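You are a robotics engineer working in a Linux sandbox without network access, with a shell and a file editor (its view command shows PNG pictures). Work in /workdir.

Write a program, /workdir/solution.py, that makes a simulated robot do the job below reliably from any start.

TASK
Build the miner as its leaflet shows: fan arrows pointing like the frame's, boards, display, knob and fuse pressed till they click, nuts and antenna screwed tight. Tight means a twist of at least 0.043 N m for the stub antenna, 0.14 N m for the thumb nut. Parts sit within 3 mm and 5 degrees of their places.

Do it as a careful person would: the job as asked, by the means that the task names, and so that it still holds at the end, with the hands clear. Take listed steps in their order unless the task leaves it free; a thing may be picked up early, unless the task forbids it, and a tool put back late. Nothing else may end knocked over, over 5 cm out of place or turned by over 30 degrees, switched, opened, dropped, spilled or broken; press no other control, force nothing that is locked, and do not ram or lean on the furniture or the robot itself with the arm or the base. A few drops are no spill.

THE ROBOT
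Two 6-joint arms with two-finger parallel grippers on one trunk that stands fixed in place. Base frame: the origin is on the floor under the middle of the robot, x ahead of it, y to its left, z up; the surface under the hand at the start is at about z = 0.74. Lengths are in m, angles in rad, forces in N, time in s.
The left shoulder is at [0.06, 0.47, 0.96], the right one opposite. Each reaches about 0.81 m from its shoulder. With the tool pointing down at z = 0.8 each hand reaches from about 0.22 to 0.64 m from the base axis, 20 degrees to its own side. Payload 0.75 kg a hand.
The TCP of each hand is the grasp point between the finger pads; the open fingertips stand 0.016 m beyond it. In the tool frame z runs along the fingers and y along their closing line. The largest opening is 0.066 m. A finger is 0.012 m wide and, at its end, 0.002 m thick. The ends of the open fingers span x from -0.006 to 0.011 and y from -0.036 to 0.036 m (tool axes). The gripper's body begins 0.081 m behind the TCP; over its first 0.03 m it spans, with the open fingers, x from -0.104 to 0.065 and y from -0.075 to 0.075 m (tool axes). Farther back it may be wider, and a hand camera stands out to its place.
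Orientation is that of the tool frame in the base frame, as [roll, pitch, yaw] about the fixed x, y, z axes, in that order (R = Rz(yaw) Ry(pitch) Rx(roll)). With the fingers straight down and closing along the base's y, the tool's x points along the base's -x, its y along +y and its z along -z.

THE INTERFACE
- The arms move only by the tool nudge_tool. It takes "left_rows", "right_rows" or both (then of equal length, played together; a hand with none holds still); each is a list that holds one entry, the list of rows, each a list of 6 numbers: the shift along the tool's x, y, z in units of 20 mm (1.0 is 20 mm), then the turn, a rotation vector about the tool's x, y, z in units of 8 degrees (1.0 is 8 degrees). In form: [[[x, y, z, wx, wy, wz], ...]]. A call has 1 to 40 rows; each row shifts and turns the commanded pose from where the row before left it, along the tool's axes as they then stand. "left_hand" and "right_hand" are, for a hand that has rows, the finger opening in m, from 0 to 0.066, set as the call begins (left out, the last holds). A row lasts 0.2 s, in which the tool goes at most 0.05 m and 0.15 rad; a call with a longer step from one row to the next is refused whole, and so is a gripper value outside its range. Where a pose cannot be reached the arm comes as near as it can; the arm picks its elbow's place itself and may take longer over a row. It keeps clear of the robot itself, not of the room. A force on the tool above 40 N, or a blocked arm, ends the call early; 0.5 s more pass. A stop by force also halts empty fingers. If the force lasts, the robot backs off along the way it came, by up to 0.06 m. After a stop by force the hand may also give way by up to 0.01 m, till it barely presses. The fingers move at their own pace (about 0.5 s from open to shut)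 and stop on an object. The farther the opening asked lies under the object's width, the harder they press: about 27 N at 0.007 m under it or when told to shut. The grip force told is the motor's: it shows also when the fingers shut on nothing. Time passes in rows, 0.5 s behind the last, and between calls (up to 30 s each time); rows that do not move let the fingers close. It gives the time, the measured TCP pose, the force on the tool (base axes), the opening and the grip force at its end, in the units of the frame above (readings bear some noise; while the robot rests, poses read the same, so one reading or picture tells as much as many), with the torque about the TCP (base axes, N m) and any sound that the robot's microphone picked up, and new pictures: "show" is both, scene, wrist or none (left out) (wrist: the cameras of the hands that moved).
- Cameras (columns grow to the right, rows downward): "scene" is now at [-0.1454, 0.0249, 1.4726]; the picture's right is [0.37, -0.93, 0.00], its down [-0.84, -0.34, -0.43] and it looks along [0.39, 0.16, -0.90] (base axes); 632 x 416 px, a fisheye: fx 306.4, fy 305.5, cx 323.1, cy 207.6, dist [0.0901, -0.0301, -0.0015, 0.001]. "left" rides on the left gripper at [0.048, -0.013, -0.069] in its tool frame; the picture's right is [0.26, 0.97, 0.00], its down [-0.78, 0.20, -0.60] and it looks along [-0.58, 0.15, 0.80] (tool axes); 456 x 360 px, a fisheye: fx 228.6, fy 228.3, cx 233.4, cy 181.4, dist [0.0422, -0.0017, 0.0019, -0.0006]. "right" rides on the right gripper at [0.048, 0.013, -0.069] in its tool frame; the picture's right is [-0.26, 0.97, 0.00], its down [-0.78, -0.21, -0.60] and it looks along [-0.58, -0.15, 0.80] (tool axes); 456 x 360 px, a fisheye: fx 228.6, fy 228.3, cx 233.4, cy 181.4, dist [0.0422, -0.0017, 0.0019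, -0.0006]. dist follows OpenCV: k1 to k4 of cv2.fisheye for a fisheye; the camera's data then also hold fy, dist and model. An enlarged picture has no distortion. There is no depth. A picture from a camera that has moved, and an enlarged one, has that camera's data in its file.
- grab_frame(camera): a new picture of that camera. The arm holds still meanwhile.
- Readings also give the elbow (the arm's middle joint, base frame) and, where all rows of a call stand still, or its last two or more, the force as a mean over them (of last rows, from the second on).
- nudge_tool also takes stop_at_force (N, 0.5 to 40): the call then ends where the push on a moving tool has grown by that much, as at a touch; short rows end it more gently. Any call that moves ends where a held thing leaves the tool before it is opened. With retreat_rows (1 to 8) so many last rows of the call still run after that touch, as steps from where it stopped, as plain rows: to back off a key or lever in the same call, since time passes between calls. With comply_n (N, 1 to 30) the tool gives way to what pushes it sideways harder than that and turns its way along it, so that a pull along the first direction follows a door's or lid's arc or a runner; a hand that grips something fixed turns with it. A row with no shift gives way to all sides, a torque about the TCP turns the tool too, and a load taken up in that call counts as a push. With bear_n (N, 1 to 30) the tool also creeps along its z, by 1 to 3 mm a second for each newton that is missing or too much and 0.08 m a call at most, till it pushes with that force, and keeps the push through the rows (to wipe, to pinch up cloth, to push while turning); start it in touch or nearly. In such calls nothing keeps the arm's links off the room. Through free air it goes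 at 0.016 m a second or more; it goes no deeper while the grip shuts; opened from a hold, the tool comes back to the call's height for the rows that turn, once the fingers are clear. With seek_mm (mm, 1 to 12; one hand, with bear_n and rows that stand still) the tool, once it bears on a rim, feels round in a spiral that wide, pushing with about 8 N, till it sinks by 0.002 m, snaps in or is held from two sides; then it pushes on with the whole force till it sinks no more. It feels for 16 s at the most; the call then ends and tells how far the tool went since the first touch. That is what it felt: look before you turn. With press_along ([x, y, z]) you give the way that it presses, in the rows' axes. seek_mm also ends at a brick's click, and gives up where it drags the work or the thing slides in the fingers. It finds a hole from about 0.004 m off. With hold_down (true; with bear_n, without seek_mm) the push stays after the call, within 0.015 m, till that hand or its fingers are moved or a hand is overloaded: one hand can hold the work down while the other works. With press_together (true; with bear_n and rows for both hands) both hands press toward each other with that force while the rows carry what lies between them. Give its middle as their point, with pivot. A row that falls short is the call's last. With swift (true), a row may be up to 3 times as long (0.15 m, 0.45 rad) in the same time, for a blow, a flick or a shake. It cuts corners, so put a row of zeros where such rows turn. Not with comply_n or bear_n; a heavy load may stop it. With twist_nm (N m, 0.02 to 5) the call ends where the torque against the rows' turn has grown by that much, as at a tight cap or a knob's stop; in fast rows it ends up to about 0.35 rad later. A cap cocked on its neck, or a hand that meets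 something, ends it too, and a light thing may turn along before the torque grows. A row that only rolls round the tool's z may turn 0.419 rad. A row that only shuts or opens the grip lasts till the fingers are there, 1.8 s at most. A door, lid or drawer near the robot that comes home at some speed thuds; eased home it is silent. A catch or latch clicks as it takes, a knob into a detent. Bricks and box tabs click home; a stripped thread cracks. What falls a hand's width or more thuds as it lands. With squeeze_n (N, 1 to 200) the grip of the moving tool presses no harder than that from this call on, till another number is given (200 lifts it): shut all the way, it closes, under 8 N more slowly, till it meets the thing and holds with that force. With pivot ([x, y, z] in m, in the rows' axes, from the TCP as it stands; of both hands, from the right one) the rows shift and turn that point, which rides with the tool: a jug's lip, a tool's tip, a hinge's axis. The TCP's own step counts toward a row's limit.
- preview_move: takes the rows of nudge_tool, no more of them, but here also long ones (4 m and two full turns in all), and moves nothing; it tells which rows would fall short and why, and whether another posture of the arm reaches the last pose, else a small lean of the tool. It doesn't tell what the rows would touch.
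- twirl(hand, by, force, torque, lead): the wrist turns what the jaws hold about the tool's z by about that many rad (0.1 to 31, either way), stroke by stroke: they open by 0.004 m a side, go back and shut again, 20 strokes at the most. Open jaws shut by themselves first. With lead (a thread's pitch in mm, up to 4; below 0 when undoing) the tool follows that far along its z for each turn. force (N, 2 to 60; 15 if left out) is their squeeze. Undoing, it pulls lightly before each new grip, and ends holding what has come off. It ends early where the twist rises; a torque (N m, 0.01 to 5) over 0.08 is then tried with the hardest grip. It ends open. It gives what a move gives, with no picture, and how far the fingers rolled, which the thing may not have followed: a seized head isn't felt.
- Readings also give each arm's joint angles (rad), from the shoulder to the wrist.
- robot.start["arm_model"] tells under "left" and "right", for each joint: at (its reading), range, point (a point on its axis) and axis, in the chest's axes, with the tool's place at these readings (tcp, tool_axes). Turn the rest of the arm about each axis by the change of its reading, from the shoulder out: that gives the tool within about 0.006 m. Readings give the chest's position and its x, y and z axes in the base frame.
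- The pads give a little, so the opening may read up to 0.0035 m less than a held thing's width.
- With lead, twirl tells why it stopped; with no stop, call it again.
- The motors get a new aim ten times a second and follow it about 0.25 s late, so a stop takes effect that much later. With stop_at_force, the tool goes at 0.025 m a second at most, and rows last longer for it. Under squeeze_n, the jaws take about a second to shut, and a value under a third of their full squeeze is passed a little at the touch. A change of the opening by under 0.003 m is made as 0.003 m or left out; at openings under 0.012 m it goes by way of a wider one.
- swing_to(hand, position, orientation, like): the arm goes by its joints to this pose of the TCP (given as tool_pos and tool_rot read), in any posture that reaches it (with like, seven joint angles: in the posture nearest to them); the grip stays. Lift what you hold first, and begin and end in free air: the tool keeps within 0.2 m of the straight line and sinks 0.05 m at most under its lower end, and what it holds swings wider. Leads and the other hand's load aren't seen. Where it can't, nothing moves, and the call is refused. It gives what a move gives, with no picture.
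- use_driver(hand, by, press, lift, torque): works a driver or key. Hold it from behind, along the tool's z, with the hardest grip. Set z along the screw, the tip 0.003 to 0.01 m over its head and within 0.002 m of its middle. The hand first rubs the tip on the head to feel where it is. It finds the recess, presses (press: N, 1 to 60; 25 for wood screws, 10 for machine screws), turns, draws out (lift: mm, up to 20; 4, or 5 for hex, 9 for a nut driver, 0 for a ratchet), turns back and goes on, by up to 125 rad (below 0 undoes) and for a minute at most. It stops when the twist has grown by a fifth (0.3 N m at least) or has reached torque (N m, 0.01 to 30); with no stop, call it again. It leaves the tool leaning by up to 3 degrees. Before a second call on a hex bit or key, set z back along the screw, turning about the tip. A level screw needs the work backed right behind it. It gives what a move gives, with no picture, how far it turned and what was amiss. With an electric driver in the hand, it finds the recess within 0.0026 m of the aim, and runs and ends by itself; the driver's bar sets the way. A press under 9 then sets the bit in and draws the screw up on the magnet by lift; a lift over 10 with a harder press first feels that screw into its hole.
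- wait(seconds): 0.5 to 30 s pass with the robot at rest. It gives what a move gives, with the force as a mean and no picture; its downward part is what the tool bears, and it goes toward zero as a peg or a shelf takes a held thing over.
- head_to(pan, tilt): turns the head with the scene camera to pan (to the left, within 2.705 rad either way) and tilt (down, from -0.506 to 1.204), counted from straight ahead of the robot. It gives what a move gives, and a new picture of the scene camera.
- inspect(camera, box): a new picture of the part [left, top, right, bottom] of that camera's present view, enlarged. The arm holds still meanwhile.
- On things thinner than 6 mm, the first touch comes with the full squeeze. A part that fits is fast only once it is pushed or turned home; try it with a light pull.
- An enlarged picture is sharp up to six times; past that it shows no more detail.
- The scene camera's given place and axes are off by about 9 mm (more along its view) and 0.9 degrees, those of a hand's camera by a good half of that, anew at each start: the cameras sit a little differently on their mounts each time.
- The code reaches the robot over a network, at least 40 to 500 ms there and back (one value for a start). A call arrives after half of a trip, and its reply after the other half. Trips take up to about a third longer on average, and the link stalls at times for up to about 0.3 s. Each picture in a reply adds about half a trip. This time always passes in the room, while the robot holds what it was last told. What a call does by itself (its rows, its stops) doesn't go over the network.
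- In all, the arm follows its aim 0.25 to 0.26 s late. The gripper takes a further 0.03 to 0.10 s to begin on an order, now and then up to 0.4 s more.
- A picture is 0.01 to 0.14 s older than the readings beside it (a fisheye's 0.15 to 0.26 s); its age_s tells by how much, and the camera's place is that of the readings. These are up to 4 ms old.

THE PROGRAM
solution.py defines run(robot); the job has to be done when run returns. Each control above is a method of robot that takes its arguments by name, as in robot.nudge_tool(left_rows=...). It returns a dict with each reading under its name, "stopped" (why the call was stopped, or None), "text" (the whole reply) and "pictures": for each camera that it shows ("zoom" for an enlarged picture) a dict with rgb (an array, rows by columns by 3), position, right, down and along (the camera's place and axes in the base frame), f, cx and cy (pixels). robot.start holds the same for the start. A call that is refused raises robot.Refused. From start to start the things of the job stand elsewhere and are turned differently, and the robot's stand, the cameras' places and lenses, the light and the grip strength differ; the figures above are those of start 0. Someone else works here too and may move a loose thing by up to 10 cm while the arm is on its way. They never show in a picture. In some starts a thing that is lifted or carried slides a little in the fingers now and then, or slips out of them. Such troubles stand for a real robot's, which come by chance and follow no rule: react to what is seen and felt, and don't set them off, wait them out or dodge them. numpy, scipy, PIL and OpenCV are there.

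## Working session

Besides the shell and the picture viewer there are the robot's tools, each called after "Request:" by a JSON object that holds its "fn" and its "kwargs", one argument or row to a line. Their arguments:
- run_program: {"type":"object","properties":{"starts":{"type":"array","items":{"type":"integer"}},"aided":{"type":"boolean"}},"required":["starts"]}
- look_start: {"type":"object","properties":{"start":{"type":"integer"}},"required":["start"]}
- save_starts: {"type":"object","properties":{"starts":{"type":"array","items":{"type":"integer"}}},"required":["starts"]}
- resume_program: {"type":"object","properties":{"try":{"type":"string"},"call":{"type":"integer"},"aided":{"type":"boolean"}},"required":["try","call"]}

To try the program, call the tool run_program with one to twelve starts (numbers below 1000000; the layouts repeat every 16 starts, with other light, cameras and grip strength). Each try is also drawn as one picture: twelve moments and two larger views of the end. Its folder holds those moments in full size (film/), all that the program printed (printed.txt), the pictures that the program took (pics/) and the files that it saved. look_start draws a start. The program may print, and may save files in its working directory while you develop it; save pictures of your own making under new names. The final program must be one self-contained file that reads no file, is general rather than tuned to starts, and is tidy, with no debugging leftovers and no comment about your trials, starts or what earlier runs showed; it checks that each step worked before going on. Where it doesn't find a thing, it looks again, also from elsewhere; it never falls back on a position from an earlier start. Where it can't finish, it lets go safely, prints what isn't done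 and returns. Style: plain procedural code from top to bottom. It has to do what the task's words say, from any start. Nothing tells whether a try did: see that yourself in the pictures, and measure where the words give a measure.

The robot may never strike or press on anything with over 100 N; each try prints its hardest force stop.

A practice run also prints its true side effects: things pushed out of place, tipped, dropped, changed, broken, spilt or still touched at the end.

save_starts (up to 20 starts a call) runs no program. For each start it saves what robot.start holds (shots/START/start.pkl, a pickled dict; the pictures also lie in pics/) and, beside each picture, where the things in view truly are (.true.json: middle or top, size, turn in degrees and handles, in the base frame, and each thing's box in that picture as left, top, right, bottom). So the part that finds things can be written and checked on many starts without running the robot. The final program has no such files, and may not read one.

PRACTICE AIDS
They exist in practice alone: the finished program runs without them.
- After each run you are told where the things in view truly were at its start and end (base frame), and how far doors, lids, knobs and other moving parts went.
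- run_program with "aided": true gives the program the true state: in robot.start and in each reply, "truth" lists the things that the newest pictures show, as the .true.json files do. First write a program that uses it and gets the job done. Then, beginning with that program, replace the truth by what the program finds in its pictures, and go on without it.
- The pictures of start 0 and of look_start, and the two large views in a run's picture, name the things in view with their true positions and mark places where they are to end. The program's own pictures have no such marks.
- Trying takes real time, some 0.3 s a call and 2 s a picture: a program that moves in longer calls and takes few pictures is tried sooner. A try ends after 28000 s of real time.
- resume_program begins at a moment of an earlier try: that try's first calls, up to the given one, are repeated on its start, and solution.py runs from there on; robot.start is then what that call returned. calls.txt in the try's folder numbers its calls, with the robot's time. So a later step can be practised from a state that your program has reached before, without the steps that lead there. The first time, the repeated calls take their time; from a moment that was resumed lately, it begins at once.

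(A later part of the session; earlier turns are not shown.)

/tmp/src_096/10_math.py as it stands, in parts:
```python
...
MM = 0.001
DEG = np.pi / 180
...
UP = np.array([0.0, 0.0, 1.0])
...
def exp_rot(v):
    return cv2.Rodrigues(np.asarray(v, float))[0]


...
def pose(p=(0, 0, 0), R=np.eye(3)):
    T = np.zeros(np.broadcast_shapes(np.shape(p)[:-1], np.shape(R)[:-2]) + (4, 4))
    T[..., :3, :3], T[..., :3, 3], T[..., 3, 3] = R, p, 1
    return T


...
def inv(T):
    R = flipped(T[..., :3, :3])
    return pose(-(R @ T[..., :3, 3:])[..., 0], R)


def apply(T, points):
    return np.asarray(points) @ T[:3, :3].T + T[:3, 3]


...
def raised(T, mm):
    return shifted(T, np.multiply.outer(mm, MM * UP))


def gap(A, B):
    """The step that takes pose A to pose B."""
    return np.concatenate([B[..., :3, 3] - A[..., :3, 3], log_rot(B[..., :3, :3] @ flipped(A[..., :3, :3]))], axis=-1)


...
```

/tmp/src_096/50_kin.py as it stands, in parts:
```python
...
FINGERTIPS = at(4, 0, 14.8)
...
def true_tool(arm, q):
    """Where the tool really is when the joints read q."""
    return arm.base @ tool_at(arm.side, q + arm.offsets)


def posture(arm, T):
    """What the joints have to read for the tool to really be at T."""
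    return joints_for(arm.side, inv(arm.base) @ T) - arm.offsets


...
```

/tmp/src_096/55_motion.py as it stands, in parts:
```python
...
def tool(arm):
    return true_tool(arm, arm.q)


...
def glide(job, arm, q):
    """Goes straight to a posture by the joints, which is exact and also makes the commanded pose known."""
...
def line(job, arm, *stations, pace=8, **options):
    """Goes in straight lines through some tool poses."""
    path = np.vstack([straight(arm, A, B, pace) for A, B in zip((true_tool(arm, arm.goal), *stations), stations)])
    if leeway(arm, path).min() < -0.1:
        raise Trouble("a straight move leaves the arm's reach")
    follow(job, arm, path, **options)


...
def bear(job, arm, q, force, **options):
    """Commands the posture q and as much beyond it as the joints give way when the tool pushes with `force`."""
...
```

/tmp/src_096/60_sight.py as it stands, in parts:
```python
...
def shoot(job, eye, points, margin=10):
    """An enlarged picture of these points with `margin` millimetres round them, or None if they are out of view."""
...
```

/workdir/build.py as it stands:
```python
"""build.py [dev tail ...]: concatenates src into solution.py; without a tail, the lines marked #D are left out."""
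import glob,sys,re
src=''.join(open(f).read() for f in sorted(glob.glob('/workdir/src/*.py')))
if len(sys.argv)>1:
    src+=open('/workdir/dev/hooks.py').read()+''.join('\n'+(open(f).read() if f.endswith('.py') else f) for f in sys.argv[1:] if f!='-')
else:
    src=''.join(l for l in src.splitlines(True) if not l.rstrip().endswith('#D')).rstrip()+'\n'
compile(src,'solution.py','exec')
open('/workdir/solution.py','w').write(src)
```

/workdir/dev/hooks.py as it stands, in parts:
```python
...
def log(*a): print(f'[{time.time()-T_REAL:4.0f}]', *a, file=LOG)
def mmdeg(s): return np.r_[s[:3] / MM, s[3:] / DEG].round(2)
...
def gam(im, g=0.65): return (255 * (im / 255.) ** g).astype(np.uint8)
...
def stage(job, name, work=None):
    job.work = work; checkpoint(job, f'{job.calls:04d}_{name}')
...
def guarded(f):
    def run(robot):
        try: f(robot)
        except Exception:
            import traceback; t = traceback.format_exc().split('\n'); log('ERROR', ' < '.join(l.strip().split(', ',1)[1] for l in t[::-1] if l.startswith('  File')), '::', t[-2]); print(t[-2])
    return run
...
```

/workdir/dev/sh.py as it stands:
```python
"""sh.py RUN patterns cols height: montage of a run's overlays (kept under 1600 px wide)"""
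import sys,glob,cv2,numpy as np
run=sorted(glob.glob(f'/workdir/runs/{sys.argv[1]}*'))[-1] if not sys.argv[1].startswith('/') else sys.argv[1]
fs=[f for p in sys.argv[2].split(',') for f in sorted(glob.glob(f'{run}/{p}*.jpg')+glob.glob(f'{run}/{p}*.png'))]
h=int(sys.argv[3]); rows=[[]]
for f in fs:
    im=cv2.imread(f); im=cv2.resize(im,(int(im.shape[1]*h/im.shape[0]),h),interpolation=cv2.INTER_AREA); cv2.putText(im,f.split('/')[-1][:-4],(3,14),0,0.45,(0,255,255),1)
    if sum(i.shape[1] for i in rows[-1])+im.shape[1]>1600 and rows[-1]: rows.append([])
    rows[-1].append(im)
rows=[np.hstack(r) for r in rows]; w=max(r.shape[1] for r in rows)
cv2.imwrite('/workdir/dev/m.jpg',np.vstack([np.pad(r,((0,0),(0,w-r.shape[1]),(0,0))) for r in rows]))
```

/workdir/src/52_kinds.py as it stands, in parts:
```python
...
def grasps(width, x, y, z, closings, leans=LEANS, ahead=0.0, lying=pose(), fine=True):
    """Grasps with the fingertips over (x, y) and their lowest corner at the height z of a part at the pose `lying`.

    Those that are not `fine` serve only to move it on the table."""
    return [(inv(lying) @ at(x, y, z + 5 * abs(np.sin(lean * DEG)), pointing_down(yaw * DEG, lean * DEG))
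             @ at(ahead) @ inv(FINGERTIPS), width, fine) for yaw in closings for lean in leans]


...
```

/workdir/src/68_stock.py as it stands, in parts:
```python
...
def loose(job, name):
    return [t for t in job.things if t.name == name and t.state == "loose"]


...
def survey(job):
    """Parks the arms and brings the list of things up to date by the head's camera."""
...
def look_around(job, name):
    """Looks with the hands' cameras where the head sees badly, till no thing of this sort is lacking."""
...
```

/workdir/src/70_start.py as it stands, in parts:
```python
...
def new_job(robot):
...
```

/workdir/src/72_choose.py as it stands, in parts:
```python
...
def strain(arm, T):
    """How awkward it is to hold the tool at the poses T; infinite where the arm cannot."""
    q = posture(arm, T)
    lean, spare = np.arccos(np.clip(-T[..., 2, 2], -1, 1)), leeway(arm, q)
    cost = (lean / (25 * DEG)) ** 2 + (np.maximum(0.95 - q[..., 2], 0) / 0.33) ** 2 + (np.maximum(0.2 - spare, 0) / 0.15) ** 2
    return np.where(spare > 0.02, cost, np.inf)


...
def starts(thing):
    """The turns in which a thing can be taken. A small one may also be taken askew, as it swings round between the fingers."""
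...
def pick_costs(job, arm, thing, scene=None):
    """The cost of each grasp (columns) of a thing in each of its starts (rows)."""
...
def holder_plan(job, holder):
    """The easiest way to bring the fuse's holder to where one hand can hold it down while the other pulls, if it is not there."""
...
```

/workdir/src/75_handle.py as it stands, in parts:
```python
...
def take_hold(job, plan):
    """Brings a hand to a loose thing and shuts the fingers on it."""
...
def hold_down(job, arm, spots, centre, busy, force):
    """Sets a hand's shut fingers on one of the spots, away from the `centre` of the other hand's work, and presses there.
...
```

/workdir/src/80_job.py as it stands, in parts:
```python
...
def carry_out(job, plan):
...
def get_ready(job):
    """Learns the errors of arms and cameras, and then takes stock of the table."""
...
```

```bash
cd /workdir; cat src/80_job.py; cat dev/t_jam7.py; ls runs/099_*/ | head -60
```

```text
# ---------------------------------------------------------------- the job

COVERS = ("deck", "control board")


def carry_out(job, plan):
    if np.isinf(plan.cost):
        raise Trouble("no hand can take the part where it has to go")
    log('PLAN', plan.action.__name__, plan.thing.name, plan.arm.name, {k: v for k, v in vars(plan).items() if k in ('grasp', 'next_grasp', 'room')}, 'cost', round(plan.cost, 1), plan.thing.T[:2, 3], [getattr(plan, k)[:3, 3] for k in ('spot', 'meeting') if hasattr(plan, k)])  #D
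    job.surveyed = False
    if plan.thing.state == "loose" and plan.action not in (shove, screw_on):
        pick(job, plan)
    plan.action(job, plan)


def lying_on(job, thing):
    above = apply(thing.T, thing.kind.dots) + np.arange(2, 30, 3)[:, None, None] * MM * UP
    return [t for name in COVERS for t in loose(job, name)
            if t is not thing and thing.name != "deck" and distances(above, [(t.model, t.T)]).min() < 1 * MM]


def hindrances(job, name):
    """The loose parts that may hide or hem in the parts of this sort, the likeliest first."""
    if not loose(job, name):
        return [t for cover_name in COVERS for t in loose(job, cover_name) if on_table(t.kind, t.T) is t.T]
    dots = np.vstack([apply(t.T, t.kind.dots) for t in loose(job, name)])
    movable = [t for t in job.things if t.state == "loose" and t.name in KINDS and t.name != name and t.kind.rests]
    gaps = [distances(dots, [(t.model, t.T)]).min() for t in movable]
    return [t for part in loose(job, name) for t in lying_on(job, part)] + [movable[i] for i in np.argsort(gaps) if gaps[i] < 45 * MM]


def moves(job, name, free):
    """The moves that may bring one of the `free` parts of a sort nearer to its place, the most useful first."""
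    for holder in filter(None, (holder_of(job, thing) for thing in free if job.wedged)):
        yield holder_plan(job, holder)
    for thing in [t for t in free if t.tumbled]:
        yield best_plan(job, [thing])
        yield aside_plan(job, thing, [(thing.model, thing.T)])
    orderly = [t for t in free if not t.tumbled]
    yield best_plan(job, orderly)
    for thing in hindrances(job, name) + orderly:
        yield aside_plan(job, thing, [(thing.model, thing.T)])
    yield cheapest(shove_plan(job, thing) for thing in free if not thing.rack and thing.kind.rests + thing.kind.falls)


def next_plan(job, name):
    """The next move toward fitting a part of this sort. Any move but the fitting itself needs a fresh survey of the table."""
    for held in [arm.held for arm in job.arms if arm.held]:
        plan = best_plan(job, [held]) if held.name == name else NO_PLAN
        return aside_plan(job, held) if np.isinf(plan.cost) else plan
    if not loose(job, name) and job.surveyed:
        look_around(job, name)
    for thing in filter(on_its_thread, loose(job, name)):
        return direct_plan(job, thing)
    free = [t for t in loose(job, name) if t.rack is miner(job)[0]] or [t for t in loose(job, name) if not lying_on(job, t)]
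    if not job.surveyed:
        plan = cheapest(direct_plan(job, thing) for thing in [t for t in free if t.tumbled] or free)
        if plan.cost <= FERRY_COST:
            return plan
        survey(job)
        return next_plan(job, name)
    for plan in moves(job, name, free):
        if np.isfinite(plan.cost):
            return plan
    for thing in free:
        lose(job, thing)
    job.lost += [name] * (not free)
    raise Trouble(("no hand can take the %s to its place" if free else "a %s is not to be found") % name)


def free_racks(job):
    """Draws a rack away from the robot's stand if the fingers could not get at all that is in it."""
    for rack in [t for t in racks(job) if len(racked(job, t)) > 1]:
        parts = racked(job, rack)
        lacks = STAND.high[0] + 37 * MM - min(t.T[0, 3] for t in parts)
        if lacks > 0:
            shifts = min(lacks + 6 * MM, 32 * MM) * np.array([(1, y, 0) for y in (0, 0.5, -0.5, 0.9, -0.9)])
            room = footprint_room(table_map(obstacles(job, [rack] + parts)[1:]), rack.model, shifted(rack.T, shifts))
            plan = easiest_pick(job, max(parts, key=lambda t: t.T[0, 3]))
            log('DRAW', rack.name, shifts[np.minimum(room, 10 * MM).argmax()] / MM, room / MM)  #D
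            draw_rack(job, plan, shifts[np.minimum(room, 10 * MM).argmax()])


def find_frame(job):
    for held in [arm.held for arm in job.arms if arm.held]:
        carry_out(job, aside_plan(job, held))
    if not job.surveyed:
        survey(job)
    look_around(job, "frame")
    if lacking(job, "frame"):
        raise Trouble("the frame is not to be found")
    return loose(job, "frame")[0]


def get_ready(job):
    """Learns the errors of arms and cameras, and then takes stock of the table."""
    for arm in sorted(job.arms, key=lambda a: -a.side * tool(a)[1, 3]):
        glide(job, arm, PARKED)
    frame = find_frame(job)
    for arm in job.arms:
        sight_fingers(job, arm)
    learn_errors(job, frame, 9)
    job.things = [frame]
    survey(job)
    for name in RACKED:
        look_around(job, name)
    stage(job, 'ready')  #D


def set_up_frame(job):
    """Brings the frame to where both hands reach it, first clearing that place."""
    frame = find_frame(job)
    free_racks(job)
    place, done = work_place(job, frame), []
    for thing in [t for part in place.first for t in lying_on(job, part) + [part]]:
        if not any(thing is t for t in done):
            carry_out(job, aside_plan(job, thing, [(MINER, place.T)]))
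            done.append(thing)
    if place.new:
        carry_out(job, ferry_plan(job, frame, place.T[None], lambda spots, scene: np.zeros(1)))
    if norm((frame.T - landmark(job, job.mark))[:3, 3]) > 20 * MM:
        learn_errors(job, frame, 4)
    frame.state = "fitted"
    stage(job, 'frame')  #D


def fit_all(job, k):
    for _ in range(16):
        if not free_seats(job, k):
            return
        carry_out(job, next_plan(job, k.name))
        stage(job, k.name.replace(' ', ''))  #D
    raise Stuck("no hand can take the %s to its place" % k.name)


def return_holder(job):
    """Puts the fuse's holder back where it was, if it had to be moved."""
    if not job.wedged:
        return
    home, offsets = job.wedged.home, (0, -10, 10, -20, 20)
    spots = home @ np.array([at(x, y, 0, rz(a * DEG)) for x, y, a in product(offsets, offsets, offsets[:3])])
    for _ in range(4):
        survey(job)
        look_around(job, "holder")
        if any(norm(gap(home, t.T) / (35 * MM, 35 * MM, 9 * MM, 0.2, 0.2, 0.35)) < 1 for t in loose(job, "holder")):
            job.wedged = None
            return
        carry_out(job, cheapest(ferry_plan(job, t, spots, lambda spots, scene: 200 * norm((spots - home)[:, :3, 3]))
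                                for t in job.things if t.name == "holder"))


def get_clear(job):
    """Takes the hands up from whatever they are at, opening those that pinch something without carrying it."""
    for arm in job.arms:
        if not arm.held and arm.squeeze > 5 and arm.opening > 0.35:
            set_fingers(job, arm, arm.opening + 10, rows=3)
        lift_clear(job, arm, 0)


def persevere(job, step, *arguments):
    """Does a step of the job. After each mishap it gets clear, takes a fresh look at the table and goes on from there."""
    for attempt in range(12):
        try:
            if attempt:
                get_clear(job)
                survey(job)
            return step(job, *arguments)
        except Trouble as trouble:
            job.trouble = str(trouble)
            log('TROUBLE', trouble); stage(job, 'trouble')  #D
    raise Stuck(job.trouble)


def withdraw(job):
    """Sets down what the hands hold, tidies up and parks them. If there is no way to do that, they just open."""
    try:
        get_clear(job)
        for held in [arm.held for arm in job.arms if arm.held]:
            carry_out(job, aside_plan(job, held))
        persevere(job, return_holder)
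        park(job)
    except (Trouble, Stuck, job.robot.Refused):
        for arm in job.arms:
            set_fingers(job, arm, arm.opening + 12)


def run(robot):
    job = new_job(robot)
    try:
        persevere(job, get_ready)
        persevere(job, set_up_frame)
        for k in list(KINDS.values())[1:]:
            persevere(job, fit_all, k)
    except (Stuck, robot.Refused) as reason:
        print("Stopped:", reason)
        log('STUCK', reason)  #D
    withdraw(job)
    undone = ["%s (%d)" % (k.name, len(free_seats(job, k))) for k in KINDS.values() if free_seats(job, k)]
    print("Not fitted: " + ", ".join(undone) if undone else "The miner is built.")
    if job.wedged:
        print("The fuse's holder is not back in its place.")

START = int(os.getcwd().split('start')[-1])
ORDER = {12: 'abcd', 28: 'bacd', 44: 'cdab', 156: 'abcd'}.get(START, 'abcd')
def run(robot):
    job = new_job(robot); get_ready(job)
    fuse, holder = loose(job, 'fuse')[0], loose(job, 'holder')[0]
    arm = job.arms[1]; k = fuse.kind
    def look(tag):
        shots = [s for s in (shoot(job, eye, apply(holder.T, HOLDER.outline), 25) for eye in (job.head, arm.eye)) if s]
        parts = [sought(HOLDER, raised(holder.T, h), spread((4, 4, 8), (8, 6, 4)), 20) for h in (0, 16)]
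        for part in parts:
            for slack in (20, 6):
                part.slack = slack; locate(job, arm, shots, [part])
        part = max(parts, key=lambda p: p.score)
        g = mmdeg(gap(pose(), inv(holder.T) @ part.T))
        log('GO', tag, 'holder', g, round(part.score, 2), arm.force, arm.opening)
        ims = [shoot(job, eye, (tool(arm) @ FINGERTIPS)[:3, 3] - 0.008 * UP, 22) for eye in (job.head, arm.eye)]
        NPIC[0] += 1; cv2.imwrite(f'x{NPIC[0]:03d}_{tag}.jpg', np.hstack([cv2.resize(gam(s.rgb), (400, 400)) for s in ims if s])[..., ::-1])
        return g[2] > 6
    def tryout(tag, T):
        line(job, arm, raised(T, 18), pace=6, calm=True)
        stuck = look(tag)
        if stuck: line(job, arm, T, pace=3)
        return stuck
    def grab(g):
        c = pick_costs(job, arm, fuse)[:2, g]
        take_hold(job, Record(thing=fuse, arm=arm, grasp=g, start=starts(fuse)[c.argmin()]))
        return true_tool(arm, arm.goal)
    def rock(T, axis, turns, force, tag):
        c = apply(fuse.T, np.array([0, 0, 6]) * MM); axis = holder.T[:3, :3] @ np.array(axis)
        for t in turns:
            G = pose(c, exp_rot(axis * t * DEG)) @ pose(-c) @ T
            if np.isinf(strain(arm, G)): log('GO no reach', t); continue
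            bear(job, arm, posture(arm, G), -force * UP)
            log('   rock', t, mmdeg(gap(T, tool(arm))), arm.force, arm.opening)
            if t == max(turns, key=abs): look(tag + '_far')
        bear(job, arm, arm.goal, 0 * UP)
    log('GO fuse in holder', mmdeg(gap(pose(), inv(holder.T) @ fuse.T)))
    held = 0; T = grab(0)
    if not tryout('plain', T): return
    for v in ORDER:
        g = 0 if v in 'ab' else 5
        if g != held:
            line(job, arm, raised(T, -1), pace=3); let_go(job, arm, arm.width + 16, 30); survey(job)
            fuse, holder = loose(job, 'fuse')[0], loose(job, 'holder')[0]
            T, held = grab(g), g
        axis, sign = {'a': ((1, 0, 0), -1), 'b': ((1, 0, 0), 1), 'c': ((0, 1, 0), 1), 'd': ((0, 1, 0), -1)}[v]
        rock(T, axis, sign * np.array([0, 7, 14, 21, 28, 21, 14, 7, 0]), 14 if v == 'a' else 20, v)
        if not tryout(v, T): return
run = guarded(run)
runs/099_start156/:
calls.txt
cp_0077_ready.pkl
film
film.png
log.txt
o001_survey.jpg
o002_fing.jpg
o003_fing.jpg
o004_fing.jpg
o005_fing.jpg
o006_frame.jpg
o007_frame.jpg
o008_frame.jpg
o009_frame.jpg
o010_frame.jpg
o011_frame.jpg
o012_frame.jpg
o013_frame.jpg
o014_frame.jpg
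o015_frame.jpg
o016_frame.jpg
o017_frame.jpg
o018_frame.jpg
o019_frame.jpg
o020_frame.jpg
o021_frame.jpg
o022_frame.jpg
o023_frame.jpg
o024_frame.jpg
o025_frame.jpg
o026_survey.jpg
o027_c79.jpg
o028_c79.jpg
o029_c89.jpg
o030_c89.jpg
o031_c89.jpg
o032_c89.jpg
o034_c102.jpg
o035_c102.jpg
o036_c102.jpg
o037_c102.jpg
o039_c112.jpg
o040_c112.jpg
o041_c112.jpg
o042_c112.jpg
o044_c122.jpg
o045_c122.jpg
o046_c122.jpg
o047_c122.jpg
o049_survey.jpg
o050_c140.jpg
o051_c140.jpg
o052_c154.jpg
o053_c154.jpg
o054_c154.jpg
o055_c154.jpg
o057_c164.jpg
o058_c164.jpg
o059_c164.jpg
```

```bash
cd /workdir; ls runs/099_start156/x* runs/099_start44/x*; python3 dev/sh.py 099_start156 'x0*' 260; grep -n "HOLDER\|^FUSE\|^DISPLAY" -A3 src/30_models.py | head -40; grep -n "fuse" src/52_kinds.py; grep -n "def holder_of" -A8 src/*.py; grep -n "def bear" -A22 src/55_motion.py
```

```text
runs/099_start156/x033_plain.jpg
runs/099_start156/x038_a.jpg
runs/099_start156/x043_b_far.jpg
runs/099_start156/x048_b.jpg
runs/099_start156/x056_c_far.jpg
runs/099_start156/x061_c.jpg
runs/099_start156/x066_d_far.jpg
runs/099_start156/x071_d.jpg
runs/099_start44/x033_plain.jpg
runs/099_start44/x041_c_far.jpg
runs/099_start44/x046_c.jpg
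runs/099_start44/x051_d_far.jpg
runs/099_start44/x056_d.jpg
runs/099_start44/x064_a.jpg
runs/099_start44/x069_b_far.jpg
runs/099_start44/x074_b.jpg
114:DISPLAY = model([box(GOLD, -6.1, 6.1, 5.4, 6.6, 0, 6), box(SEA, -18, 18, -10, 10, 6, 7.2),
115-                 box(BLUE, -17, 17, -9, 9, 7.2, 12), box(DARK, -15, 15, -7.7, 3.1, 11.97, 12.03)])
116-KNOB = model([lathe(BLACK, 0, 0, [(0, 7.9), (13.3, 7.9)], n=24), lathe(SILVER, 0, 0, [(13.3, 6.5), (13.6, 6.5)], n=24)])
117-ANTENNA = model([lathe(BRASS, 0, 0, [(0, 6.4), (8, 6.4)], n=16),
--
119:FUSE = model([box(YELLOW, -9.55, 9.55, -2.5, 2.5, 6.4, 18.7)] + [box(SILVER, a * 2.15, a * 7.5, -0.4, 0.4, 0, 6.4) for a in BOTH])
120-
121-
122-def rack_model(length, width, height, slots):
--
134:HOLDER = model([box(ORANGE, -30, 30, -50, 50, 0, 3)] + fuse_socket(ORANGE, 0, 30, 3, 12)
135-               + display_socket(ORANGE, ORANGE, 0, -34, 3, 11.3, ((-12, 13), (12, 13))))
136-
137-
72:    kind("fuse", FUSE, grasps(5, 0, 0, 10.5, (0,), LEANS[:5]) + grasps(19.1, 0, 0, 10.5, (90,), LEANS[:5])
src/72_choose.py:95:def holder_of(job, thing):
src/72_choose.py-96-    """The holder in which a fuse stands, if any. It may be wedged there, and comes out best when taken by its ends, from the side."""
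src/72_choose.py-97-    upright = thing.name == "fuse" and tilt(thing.T) < 10 * DEG
src/72_choose.py-98-    return next((t for t in loose(job, "holder") if upright and distances(thing.T[:3, 3], [(t.model, t.T)]) < 3 * MM), None)
src/72_choose.py-99-
src/72_choose.py-100-
src/72_choose.py-101-def pick_costs(job, arm, thing, scene=None):
src/72_choose.py-102-    """The cost of each grasp (columns) of a thing in each of its starts (rows)."""
src/72_choose.py-103-    k = thing.kind
197:def bear(job, arm, q, force, **options):
198-    """Commands the posture q and as much beyond it as the joints give way when the tool pushes with `force`."""
199-    reached = tool_at(arm.side, q + np.vstack([np.zeros(6), 1e-5 * np.eye(6)]))
200-    tips = carried(reached, FINGERTIPS[None, :3, 3])[:, 0]
201-    torque = (tips[1:] - tips[0]) @ force / 1e-5
202-    aim = q - sag(arm.side, q) + torque / STIFFNESS + np.clip(torque / STIFFNESS, -PLAY, PLAY)
203-    return play(job, arm, arm.aim + eased(3)[:, None] * (aim - arm.aim), **options)
204-
```

View /workdir/dev/m.jpg

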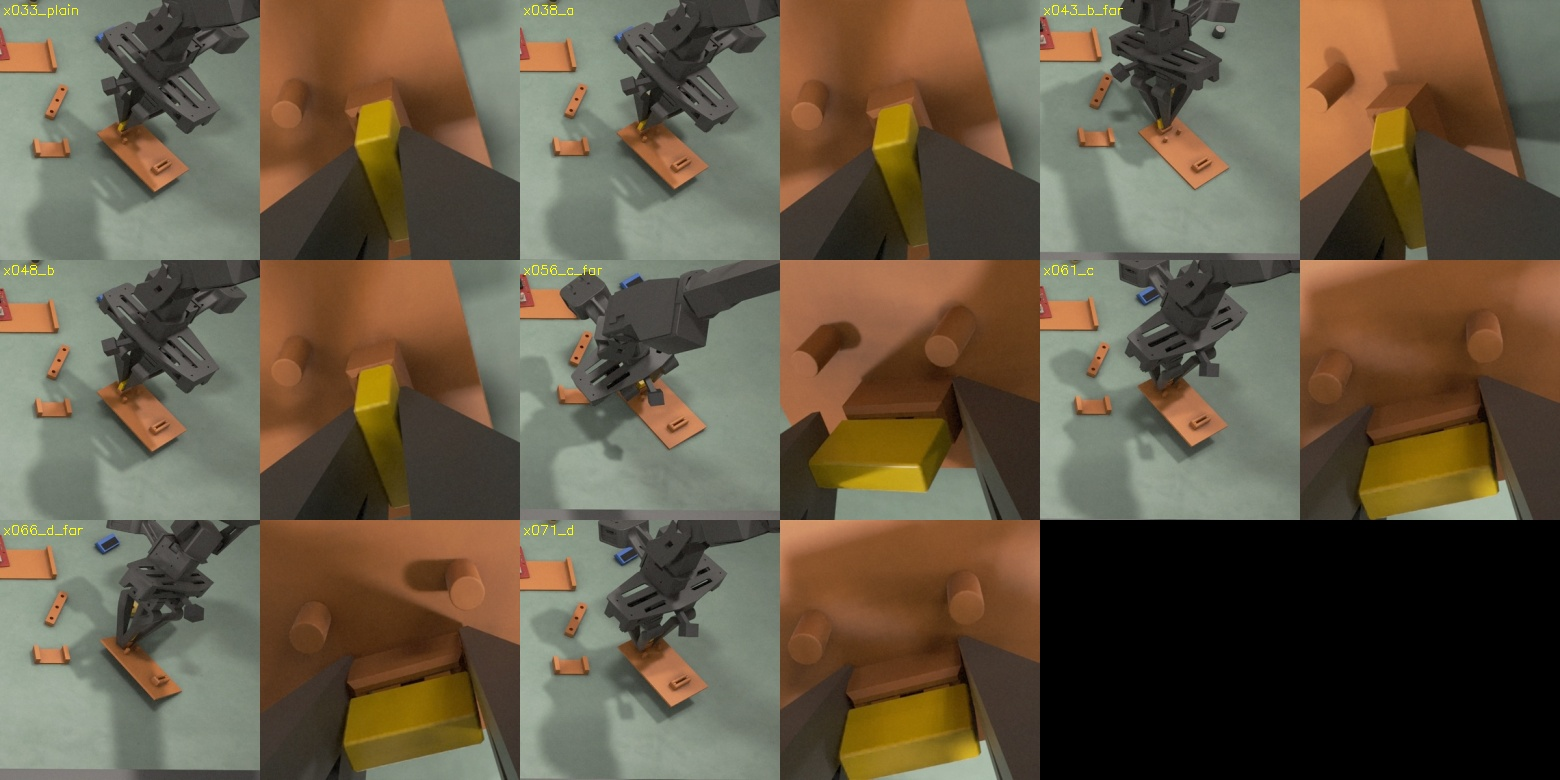

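```bash
cd /workdir; cat > dev/t_jam8.py <<'EOF'

START = int(os.getcwd().split('start')[-1])
ORDER = {12: 'outx,twist,rock,up,side', 28: 'twist,rock,up,outx,side', 44: 'up,rock,side,outx,twist', 60: 'rock,side,twist,outx,up'}.get(START).split(',')
def run(robot):
    job = new_job(robot); get_ready(job)
    fuse, holder = loose(job, 'fuse')[0], loose(job, 'holder')[0]
    arm, helper = job.arms[1], job.arms[0]; k = fuse.kind
    log('GO fuse in holder', mmdeg(gap(pose(), inv(holder.T) @ fuse.T)))
    g = 0
    job.wedged = Record(home=holder.T, arm=arm, grasp=inv(holder.T) @ fuse.T @ starts(fuse)[pick_costs(job, arm, fuse)[:2, g].argmin()] @ k.grasps[g])
    carry_out(job, holder_plan(job, holder)); survey(job); look_around(job, 'fuse')
    fuse, holder = loose(job, 'fuse')[0], loose(job, 'holder')[0]
    log('GO fuse in holder', mmdeg(gap(pose(), inv(holder.T) @ fuse.T)))
    stage(job, 'moved')
    def look(tag):
        ims = [shoot(job, eye, (tool(arm) @ FINGERTIPS)[:3, 3] - 0.008 * UP, 22) for eye in (job.head, arm.eye, helper.eye)]
        NPIC[0] += 1; cv2.imwrite(f'x{NPIC[0]:03d}_{tag}.jpg', np.hstack([cv2.resize(gam(s.rgb), (400, 400)) for s in ims if s])[..., ::-1])
    c = pick_costs(job, arm, fuse)[:2, g]
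    take_hold(job, Record(thing=fuse, arm=arm, grasp=g, start=starts(fuse)[c.argmin()]))
    T = true_tool(arm, arm.goal); T0 = tool(arm)
    spots = apply(holder.T, np.array([(0, 5, 3), (0, 11, 3), (-7, 5, 3), (7, 5, 3), (0, 17, 3)]) * MM)
    log('GO holding', hold_down(job, helper, spots, T[:3, 3], [posture(arm, raised(T, 20))], 30))
    H0 = tool(helper); R = holder.T[:3, :3]
    def act(tag, force, axis=(0, 0, 1), turn=0, rest=2):
        c = apply(fuse.T, np.array([0, 0, 3]) * MM)
        G = pose(c, exp_rot(R @ np.array(axis) * turn * DEG)) @ pose(-c) @ T
        if np.isinf(strain(arm, G)): log('GO no reach', tag); return False
        if not helper.sure:
            log('GO helper again'); glide(job, helper, helper.goal); bear(job, helper, helper.q, -30 * UP)
        bear(job, arm, posture(arm, G), R @ np.array(force, float), rest=rest)
        d = gap(T0, tool(arm)); dh = gap(H0, tool(helper))
        log('GO  ', tag, force, turn, 'moved', mmdeg(np.r_[R.T @ d[:3], R.T @ d[3:]]), 'F', (R.T @ arm.force).round(), 'helper', (R.T @ dh[:3] / MM).round(1), (R.T @ helper.force).round(), round(arm.opening, 1), arm.sure)
        return d[2] > 9 * MM
    def free(tag):
        up = act('test', (0, 0, 14)); look(tag)
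        log('GO', tag, 'FREE' if up else 'stuck')
        if not up: act('rest', (0, 0, 0), rest=0)
        return up
    if free('plain'): return
    for v in ORDER:
        if v == 'outx': steps = [((0, -f, 6),) for f in (12, 20, 28, 34)]
        if v == 'side': steps = [((f, 0, 8),) for f in (12, 22, -12, -22)] + [((0, 24, 8),)]
        if v == 'up': steps = [((0, 0, f), (0, 0, 1), 0, 8) for f in (26, 32, 38)]
        if v == 'twist': steps = [((0, 0, 8), (0, 0, 1), t) for t in (10, 20, 30, 0, -10, -20, -30, 0)]
        if v == 'rock': steps = [((0, 0, 16), a, t) for a in ((1, 0, 0), (0, 1, 0)) for t in (10, 20, -10, -20, 0)]
        for s in steps:
            if act(v, *s): break
        if free(v): break
    line(job, arm, raised(T, 20), pace=6, calm=True); look('end')
run = guarded(run)
EOF
python3 build.py dev/t_jam8.py
```

```text
(no output)
```

Request:
{"fn": "run_program", "kwargs": {
  "starts": [12,28,44,60],
  "aided": true
}}

```text
start 12: the program ran to its end; ended at 269 s after 116 calls; force stops 0; side effects: mn fuse is still touched; picture: runs/100_start12/film.png
truly, at the start (base frame, m): miner frame middle [0.533, 0.154, 0.786], turned 178.0 degrees; case fan middle [0.367, 0.487, 0.77], turned 79.0 degrees; case fan middle [0.473, 0.401, 0.77], turned -98.0 degrees; fan guard middle [0.487, 0.285, 0.78], turned -90.0 degrees; fan guard middle [0.515, 0.285, 0.78], turned -90.0 degrees; copper bus bar middle [0.55, 0.016, 0.744], turned -123.0 degrees; copper bus bar middle [0.452, -0.25, 0.744], turned 61.0 degrees; side panel middle [0.543, 0.285, 0.784], turned -90.0 degrees; side panel middle [0.571, 0.285, 0.784], turned -90.0 degrees; top deck middle [0.477, -0.047, 0.758], turned -151.0 degrees; hash board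 middle [0.265, 0.138, 0.78], turned -102.0 degrees; hash board middle [0.3, 0.131, 0.78], turned -102.0 degrees; hash board middle [0.335, 0.123, 0.78], turned -102.0 degrees; thumb nut middle [0.421, 0.087, 0.746], turned -90.0 degrees; control board middle [0.561, -0.173, 0.751], turned -175.0 degrees; stub antenna middle [0.652, -0.246, 0.768], turned -85.0 degrees
truly, at the end (base frame, m): miner frame middle [0.533, 0.154, 0.786], turned 178.0 degrees; case fan middle [0.367, 0.487, 0.77], turned 79.0 degrees; case fan middle [0.473, 0.401, 0.77], turned -98.0 degrees; fan guard middle [0.487, 0.285, 0.78], turned -90.0 degrees; fan guard middle [0.515, 0.285, 0.78], turned -90.0 degrees; copper bus bar middle [0.452, -0.25, 0.744], turned 61.0 degrees; side panel middle [0.543, 0.285, 0.784], turned -90.0 degrees; side panel middle [0.571, 0.285, 0.784], turned -90.0 degrees; top deck middle [0.477, -0.047, 0.758], turned -151.0 degrees; hash board middle [0.265, 0.138, 0.78], turned -102.0 degrees; hash board middle [0.3, 0.131, 0.78], turned -102.0 degrees; hash board middle [0.335, 0.123, 0.78], turned -102.0 degrees; thumb nut middle [0.421, 0.087, 0.746], turned -90.0 degrees; control board middle [0.561, -0.173, 0.751], turned -175.0 degrees; fuse middle [0.303, -0.153, 0.767], turned 180.0 degrees; small parts stand middle [0.303, -0.118, 0.758], turned -180.0 degrees

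start 28: the program ran to its end; ended at 263 s after 108 calls; force stops 0; side effects: none; picture: runs/100_start28/film.png
truly, at the start (base frame, m): miner frame middle [0.533, 0.154, 0.786], turned 178.0 degrees; case fan middle [0.367, 0.487, 0.77], turned 79.0 degrees; case fan middle [0.473, 0.401, 0.77], turned -98.0 degrees; fan guard middle [0.487, 0.285, 0.78], turned -90.0 degrees; fan guard middle [0.515, 0.285, 0.78], turned -90.0 degrees; copper bus bar middle [0.55, 0.016, 0.744], turned -123.0 degrees; copper bus bar middle [0.452, -0.25, 0.744], turned 61.0 degrees; side panel middle [0.543, 0.285, 0.784], turned -90.0 degrees; side panel middle [0.571, 0.285, 0.784], turned -90.0 degrees; top deck middle [0.477, -0.048, 0.758], turned -151.0 degrees; hash board middle [0.265, 0.138, 0.78], turned -102.0 degrees; hash board middle [0.3, 0.131, 0.78], turned -102.0 degrees; hash board middle [0.335, 0.123, 0.78], turned -102.0 degrees; thumb nut middle [0.421, 0.087, 0.746], turned -90.0 degrees; thumb nut middle [0.449, -0.351, 0.746], turned -104.0 degrees; control board middle [0.561, -0.173, 0.751], turned -175.0 degrees
truly, at the end (base frame, m): miner frame middle [0.533, 0.154, 0.786], turned 178.0 degrees; case fan middle [0.367, 0.487, 0.77], turned 79.0 degrees; case fan middle [0.473, 0.401, 0.77], turned -98.0 degrees; fan guard middle [0.487, 0.285, 0.78], turned -90.0 degrees; fan guard middle [0.515, 0.285, 0.78], turned -90.0 degrees; copper bus bar middle [0.452, -0.25, 0.744], turned 61.0 degrees; side panel middle [0.543, 0.285, 0.784], turned -90.0 degrees; side panel middle [0.571, 0.285, 0.784], turned -90.0 degrees; top deck middle [0.477, -0.048, 0.758], turned -151.0 degrees; hash board middle [0.265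, 0.138, 0.78], turned -102.0 degrees; hash board middle [0.3, 0.131, 0.78], turned -102.0 degrees; hash board middle [0.335, 0.123, 0.78], turned -102.0 degrees; thumb nut middle [0.421, 0.087, 0.746], turned -90.0 degrees; thumb nut middle [0.449, -0.351, 0.746], turned -104.0 degrees; control board middle [0.561, -0.173, 0.751], turned -175.0 degrees; display module middle [0.575, -0.346, 0.744], turned -55.0 degrees
<run_path>.Trouble: the fuse is not where it was

start 44: the program ran to its end; ended at 254 s after 111 calls; force stops 0; side effects: mn fuse is still touched; picture: runs/100_start44/film.png
truly, at the start (base frame, m): miner frame middle [0.533, 0.154, 0.786], turned 178.0 degrees; case fan middle [0.367, 0.487, 0.77], turned 79.0 degrees; case fan middle [0.473, 0.401, 0.77], turned -98.0 degrees; fan guard middle [0.487, 0.285, 0.78], turned -90.0 degrees; fan guard middle [0.515, 0.285, 0.78], turned -90.0 degrees; copper bus bar middle [0.55, 0.016, 0.744], turned -123.0 degrees; copper bus bar middle [0.452, -0.25, 0.744], turned 61.0 degrees; side panel middle [0.543, 0.285, 0.784], turned -90.0 degrees; side panel middle [0.571, 0.285, 0.784], turned -90.0 degrees; top deck middle [0.477, -0.047, 0.758], turned -151.0 degrees; hash board middle [0.265, 0.138, 0.78], turned -102.0 degrees; hash board middle [0.3, 0.131, 0.78], turned -102.0 degrees; hash board middle [0.335, 0.123, 0.78], turned -102.0 degrees; thumb nut middle [0.421, 0.087, 0.746], turned -90.0 degrees; thumb nut middle [0.449, -0.351, 0.746], turned -104.0 degrees; control board middle [0.561, -0.173, 0.751], turned -175.0 degrees
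truly, at the end (base frame, m): miner frame middle [0.533, 0.154, 0.786], turned 178.0 degrees; case fan middle [0.367, 0.487, 0.77], turned 79.0 degrees; case fan middle [0.473, 0.401, 0.77], turned -98.0 degrees; fan guard middle [0.487, 0.285, 0.78], turned -90.0 degrees; fan guard middle [0.515, 0.285, 0.78], turned -90.0 degrees; copper bus bar middle [0.55, 0.016, 0.744], turned -123.0 degrees; side panel middle [0.543, 0.285, 0.784], turned -90.0 degrees; side panel middle [0.571, 0.285, 0.784], turned -90.0 degrees; top deck middle [0.477, -0.047, 0.758], turned -151.0 degrees; hash board middle [0.265, 0.138, 0.78], turned -102.0 degrees; hash board middle [0.3, 0.131, 0.78], turned -102.0 degrees; hash board middle [0.335, 0.123, 0.78], turned -102.0 degrees; thumb nut middle [0.421, 0.087, 0.746], turned -90.0 degrees; control board middle [0.561, -0.173, 0.751], turned -175.0 degrees; fuse middle [0.282, -0.147, 0.768], turned 149.0 degrees; small parts stand middle [0.3, -0.117, 0.759], turned 150.0 degrees

start 60: the program ran to its end; ended at 268 s after 118 calls; force stops 0; side effects: mn fuse is still touched; picture: runs/100_start60/film.png
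truly, at the start (base frame, m): miner frame middle [0.533, 0.154, 0.786], turned 178.0 degrees; case fan middle [0.367, 0.487, 0.77], turned 79.0 degrees; case fan middle [0.473, 0.401, 0.77], turned -98.0 degrees; fan guard middle [0.487, 0.285, 0.78], turned -90.0 degrees; fan guard middle [0.515, 0.285, 0.78], turned -90.0 degrees; copper bus bar middle [0.55, 0.016, 0.744], turned -123.0 degrees; copper bus bar middle [0.452, -0.25, 0.744], turned 61.0 degrees; side panel middle [0.543, 0.285, 0.784], turned -90.0 degrees; side panel middle [0.571, 0.285, 0.784], turned -90.0 degrees; top deck middle [0.477, -0.047, 0.758], turned -151.0 degrees; hash board middle [0.265, 0.138, 0.78], turned -102.0 degrees; hash board middle [0.3, 0.131, 0.78], turned -102.0 degrees; hash board middle [0.335, 0.123, 0.78], turned -102.0 degrees; thumb nut middle [0.421, 0.087, 0.746], turned -90.0 degrees; thumb nut middle [0.449, -0.351, 0.746], turned -104.0 degrees; control board middle [0.561, -0.173, 0.751], turned -175.0 degrees
truly, at the end (base frame, m): miner frame middle [0.533, 0.154, 0.786], turned 178.0 degrees; case fan middle [0.367, 0.487, 0.77], turned 79.0 degrees; case fan middle [0.473, 0.401, 0.77], turned -98.0 degrees; fan guard middle [0.487, 0.285, 0.78], turned -90.0 degrees; fan guard middle [0.515, 0.285, 0.78], turned -90.0 degrees; copper bus bar middle [0.55, 0.016, 0.744], turned -123.0 degrees; copper bus bar middle [0.452, -0.25, 0.744], turned 61.0 degrees; side panel middle [0.543, 0.285, 0.784], turned -90.0 degrees; side panel middle [0.571, 0.285, 0.784], turned -90.0 degrees; top deck middle [0.477, -0.047, 0.758], turned -151.0 degrees; hash board middle [0.265, 0.138, 0.78], turned -102.0 degrees; hash board middle [0.3, 0.131, 0.78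], turned -102.0 degrees; hash board middle [0.335, 0.123, 0.78], turned -102.0 degrees; thumb nut middle [0.421, 0.087, 0.746], turned -90.0 degrees; thumb nut middle [0.449, -0.351, 0.746], turned -104.0 degrees; control board middle [0.561, -0.173, 0.751], turned -175.0 degrees
```

```bash
cd /workdir; for s in 12 28 44 60; do echo == $s; grep -h "GO\|TROUBLE\|PLAN\|gripped" runs/100_start$s/log.txt | cut -c1-200; done; python3 dev/sh.py 100_start12 'x0*' 260
```

```text
== 12
[ 119] GO fuse in holder [  0.17 -35.78   5.96  -0.1    0.01  -3.33]
[ 120] PLAN set_down holder right {'grasp': np.int64(0)} cost 4.1 [ 0.36 -0.34] [array([ 0.3 , -0.12,  0.74])]
[ 125]   gripped holder 9.0 of 9.2 32.8 [-0.68  0.12  0.23  0.16  0.09  0.14]
[ 148] GO fuse in holder [  0.36 -35.16   6.02  -0.04   0.04  -2.99]
[ 153]   gripped fuse 4.2 of 5.0 33.1 [-1.09 -0.45 -0.38  0.08  0.01 -0.43]
[ 153] GO holding False
[ 154] GO   test (0, 0, 14) 0 moved [ 4.74  5.82 11.14  1.23 -1.14  0.07] F [-0. -1. -1.] helper [0. 0. 0.] [-0. -0. -0.] 4.2 True
[ 155] GO plain FREE
== 28
[ 121] GO fuse in holder [  0.29 -35.47   5.95  -0.16  -0.02  -2.51]
[ 121] PLAN set_down holder right {'grasp': np.int64(0)} cost 4.0 [ 0.37 -0.34] [array([ 0.3 , -0.12,  0.74])]
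[ 127]   gripped holder 9.0 of 9.2 22.7 [ 0.27  0.03 -0.07 -0.13  0.12  0.03]
[ 146] GO fuse in holder [  -0.11  -35.65    5.97   -0.01    0.11 -179.01]
== 44
[ 117] GO fuse in holder [  0.22 -35.66   5.94  -0.14   0.01  -2.66]
[ 118] PLAN set_down holder right {'grasp': np.int64(0)} cost 4.1 [ 0.36 -0.34] [array([ 0.3 , -0.12,  0.74])]
[ 123]   gripped holder 8.9 of 9.2 33.2 [ 0.66 -0.51  0.75  0.3   0.1   0.11]
[ 142] GO fuse in holder [ -1.7  -38.95   6.01   0.17  -0.02   1.08]
[ 146]   gripped fuse 4.3 of 5.0 33.0 [ 0.15  0.39  0.43 -0.12  0.02  0.15]
[ 146] GO holding False
[ 147] GO   test (0, 0, 14) 0 moved [ 0.44  7.84 11.81  1.78 -0.02  0.23] F [-0.  1. -1.] helper [0. 0. 0.] [-0.  0. -0.] 4.3 True
[ 148] GO plain FREE
== 60
[ 119] GO fuse in holder [  0.13 -35.68   5.96   0.05   0.06 177.3 ]
[ 120] PLAN set_down holder right {'grasp': np.int64(0)} cost 4.1 [ 0.36 -0.34] [array([ 0.3 , -0.12,  0.74])]
[ 125]   gripped holder 8.8 of 9.2 28.2 [ 1.25 -0.83  0.03  0.14  0.16  0.02]
[ 148] GO fuse in holder [ -0.73 -36.09   5.98  -0.1    0.03  -1.84]
[ 153]   gripped fuse 4.3 of 5.0 28.5 [-0.57 -0.58  0.51 -0.06  0.14  0.02]
[ 153] GO holding False
[ 154] GO   test (0, 0, 14) 0 moved [ 4.07  4.98 12.13  1.27 -0.92  0.14] F [ 1. -0. -2.] helper [0. 0. 0.] [-0.  0. -0.] 4.3 True
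[ 155] GO plain FREE
```

View /workdir/dev/m.jpg

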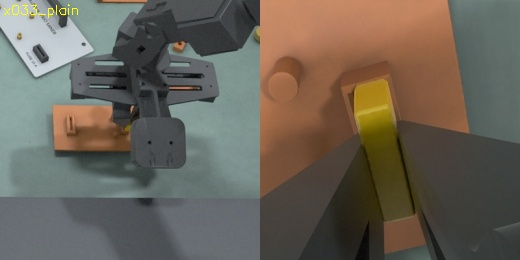

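```bash
cd /workdir; python3 - <<'EOF'
s=open('dev/t_jam8.py').read()
s=s.replace("    g = 0\n","    c = pick_costs(job, arm, fuse)[:2]; g = int(c.min(0).argmin()); log('GO grasp', g, c.min())\n")
s=s.replace("    c = pick_costs(job, arm, fuse)[:2, g]\n","    c = pick_costs(job, arm, fuse)[:2]; g = int(c.min(0).argmin()); log('GO grasp', g, c.min()); c = c[:, g]\n")
s=s.replace("    log('GO holding', hold_down(job, helper, spots, T[:3, 3], [posture(arm, raised(T, 20))], 30))\n","    holding = hold_down(job, helper, spots, T[:3, 3], [posture(arm, raised(T, 20))], 30); log('GO holding', holding)\n")
open('dev/t_jam8.py','w').write(s)
EOF
python3 build.py dev/t_jam8.py
```

```text
(no output)
```

Request:
{"fn": "run_program", "kwargs": {
  "starts": [12,44,60],
  "aided": true
}}

```text
start 12: the program ran to its end; ended at 178 s after 76 calls; force stops 0; side effects: none; picture: runs/101_start12/film.png
truly, at the start (base frame, m): miner frame middle [0.533, 0.154, 0.786], turned 178.0 degrees; case fan middle [0.367, 0.487, 0.77], turned 79.0 degrees; case fan middle [0.473, 0.401, 0.77], turned -98.0 degrees; fan guard middle [0.487, 0.285, 0.78], turned -90.0 degrees; fan guard middle [0.515, 0.285, 0.78], turned -90.0 degrees; copper bus bar middle [0.55, 0.016, 0.744], turned -123.0 degrees; copper bus bar middle [0.452, -0.25, 0.744], turned 61.0 degrees; side panel middle [0.543, 0.285, 0.784], turned -90.0 degrees; side panel middle [0.571, 0.285, 0.784], turned -90.0 degrees; top deck middle [0.477, -0.047, 0.758], turned -151.0 degrees; hash board middle [0.265, 0.138, 0.78], turned -102.0 degrees; hash board middle [0.3, 0.131, 0.78], turned -102.0 degrees; hash board middle [0.335, 0.123, 0.78], turned -102.0 degrees; thumb nut middle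 [0.421, 0.087, 0.746], turned -90.0 degrees; control board middle [0.561, -0.173, 0.751], turned -175.0 degrees; stub antenna middle [0.652, -0.246, 0.768], turned -85.0 degrees
truly, at the end (base frame, m): miner frame middle [0.533, 0.154, 0.786], turned 178.0 degrees; case fan middle [0.367, 0.487, 0.77], turned 79.0 degrees; case fan middle [0.473, 0.401, 0.77], turned -98.0 degrees; fan guard middle [0.487, 0.285, 0.78], turned -90.0 degrees; fan guard middle [0.515, 0.285, 0.78], turned -90.0 degrees; copper bus bar middle [0.452, -0.25, 0.744], turned 61.0 degrees; side panel middle [0.543, 0.285, 0.784], turned -90.0 degrees; side panel middle [0.571, 0.285, 0.784], turned -90.0 degrees; top deck middle [0.477, -0.047, 0.758], turned -151.0 degrees; hash board middle [0.265, 0.138, 0.78], turned -102.0 degrees; hash board middle [0.3, 0.131, 0.78], turned -102.0 degrees; hash board middle [0.335, 0.123, 0.78], turned -102.0 degrees; thumb nut middle [0.421, 0.087, 0.746], turned -90.0 degrees; thumb nut middle [0.449, -0.351, 0.746], turned -104.0 degrees; control board middle [0.561, -0.173, 0.751], turned -175.0 degrees; display module middle [0.575, -0.346, 0.744], turned -55.0 degrees
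<run_path>.Trouble: no hand can take the part where it has to go

start 44: the program ran to its end; ended at 175 s after 76 calls; force stops 0; side effects: none; picture: runs/101_start44/film.png
truly, at the start (base frame, m): miner frame middle [0.533, 0.154, 0.786], turned 178.0 degrees; case fan middle [0.367, 0.487, 0.77], turned 79.0 degrees; case fan middle [0.473, 0.401, 0.77], turned -98.0 degrees; fan guard middle [0.487, 0.285, 0.78], turned -90.0 degrees; fan guard middle [0.515, 0.285, 0.78], turned -90.0 degrees; copper bus bar middle [0.55, 0.016, 0.744], turned -123.0 degrees; copper bus bar middle [0.452, -0.25, 0.744], turned 61.0 degrees; side panel middle [0.543, 0.285, 0.784], turned -90.0 degrees; side panel middle [0.571, 0.285, 0.784], turned -90.0 degrees; top deck middle [0.477, -0.047, 0.758], turned -151.0 degrees; hash board middle [0.265, 0.138, 0.78], turned -102.0 degrees; hash board middle [0.3, 0.131, 0.78], turned -102.0 degrees; hash board middle [0.335, 0.123, 0.78], turned -102.0 degrees; thumb nut middle [0.421, 0.087, 0.746], turned -90.0 degrees; thumb nut middle [0.449, -0.351, 0.746], turned -104.0 degrees; control board middle [0.561, -0.173, 0.751], turned -175.0 degrees
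truly, at the end (base frame, m): miner frame middle [0.533, 0.154, 0.786], turned 178.0 degrees; case fan middle [0.367, 0.487, 0.77], turned 79.0 degrees; case fan middle [0.473, 0.401, 0.77], turned -98.0 degrees; fan guard middle [0.487, 0.285, 0.78], turned -90.0 degrees; fan guard middle [0.515, 0.285, 0.78], turned -90.0 degrees; copper bus bar middle [0.55, 0.016, 0.744], turned -123.0 degrees; copper bus bar middle [0.452, -0.25, 0.744], turned 61.0 degrees; side panel middle [0.543, 0.285, 0.784], turned -90.0 degrees; side panel middle [0.571, 0.285, 0.784], turned -90.0 degrees; top deck middle [0.477, -0.047, 0.758], turned -151.0 degrees; hash board middle [0.265, 0.138, 0.78], turned -102.0 degrees; hash board middle [0.3, 0.131, 0.78], turned -102.0 degrees; hash board middle [0.335, 0.123, 0.78], turned -102.0 degrees; thumb nut middle [0.421, 0.087, 0.746], turned -90.0 degrees; thumb nut middle [0.449, -0.351, 0.746], turned -104.0 degrees; control board middle [0.561, -0.173, 0.751], turned -175.0 degrees
<run_path>.Trouble: no hand can take the part where it has to go

start 60: the program ran to its end; ended at 174 s after 76 calls; force stops 0; side effects: none; picture: runs/101_start60/film.png
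truly, at the start (base frame, m): miner frame middle [0.533, 0.154, 0.786], turned 178.0 degrees; case fan middle [0.367, 0.487, 0.77], turned 79.0 degrees; case fan middle [0.473, 0.401, 0.77], turned -98.0 degrees; fan guard middle [0.487, 0.285, 0.78], turned -90.0 degrees; fan guard middle [0.515, 0.285, 0.78], turned -90.0 degrees; copper bus bar middle [0.55, 0.016, 0.744], turned -123.0 degrees; copper bus bar middle [0.452, -0.25, 0.744], turned 61.0 degrees; side panel middle [0.543, 0.285, 0.784], turned -90.0 degrees; side panel middle [0.571, 0.285, 0.784], turned -90.0 degrees; top deck middle [0.477, -0.047, 0.758], turned -151.0 degrees; hash board middle [0.265, 0.138, 0.78], turned -102.0 degrees; hash board middle [0.3, 0.131, 0.78], turned -102.0 degrees; hash board middle [0.335, 0.123, 0.78], turned -102.0 degrees; thumb nut middle [0.421, 0.087, 0.746], turned -90.0 degrees; thumb nut middle [0.449, -0.351, 0.746], turned -104.0 degrees; control board middle [0.561, -0.173, 0.751], turned -175.0 degrees
truly, at the end (base frame, m): miner frame middle [0.533, 0.154, 0.786], turned 178.0 degrees; case fan middle [0.367, 0.487, 0.77], turned 79.0 degrees; case fan middle [0.473, 0.401, 0.77], turned -98.0 degrees; fan guard middle [0.487, 0.285, 0.78], turned -90.0 degrees; fan guard middle [0.515, 0.285, 0.78], turned -90.0 degrees; copper bus bar middle [0.55, 0.016, 0.744], turned -123.0 degrees; copper bus bar middle [0.452, -0.25, 0.744], turned 61.0 degrees; side panel middle [0.543, 0.285, 0.784], turned -90.0 degrees; side panel middle [0.571, 0.285, 0.784], turned -90.0 degrees; top deck middle [0.477, -0.047, 0.758], turned -151.0 degrees; hash board middle [0.265, 0.138, 0.78], turned -102.0 degrees; hash board middle [0.3, 0.131, 0.78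], turned -102.0 degrees; hash board middle [0.335, 0.123, 0.78], turned -102.0 degrees; thumb nut middle [0.421, 0.087, 0.746], turned -90.0 degrees; thumb nut middle [0.449, -0.351, 0.746], turned -104.0 degrees; control board middle [0.561, -0.173, 0.751], turned -175.0 degrees
<run_path>.Trouble: no hand can take the part where it has to go
```

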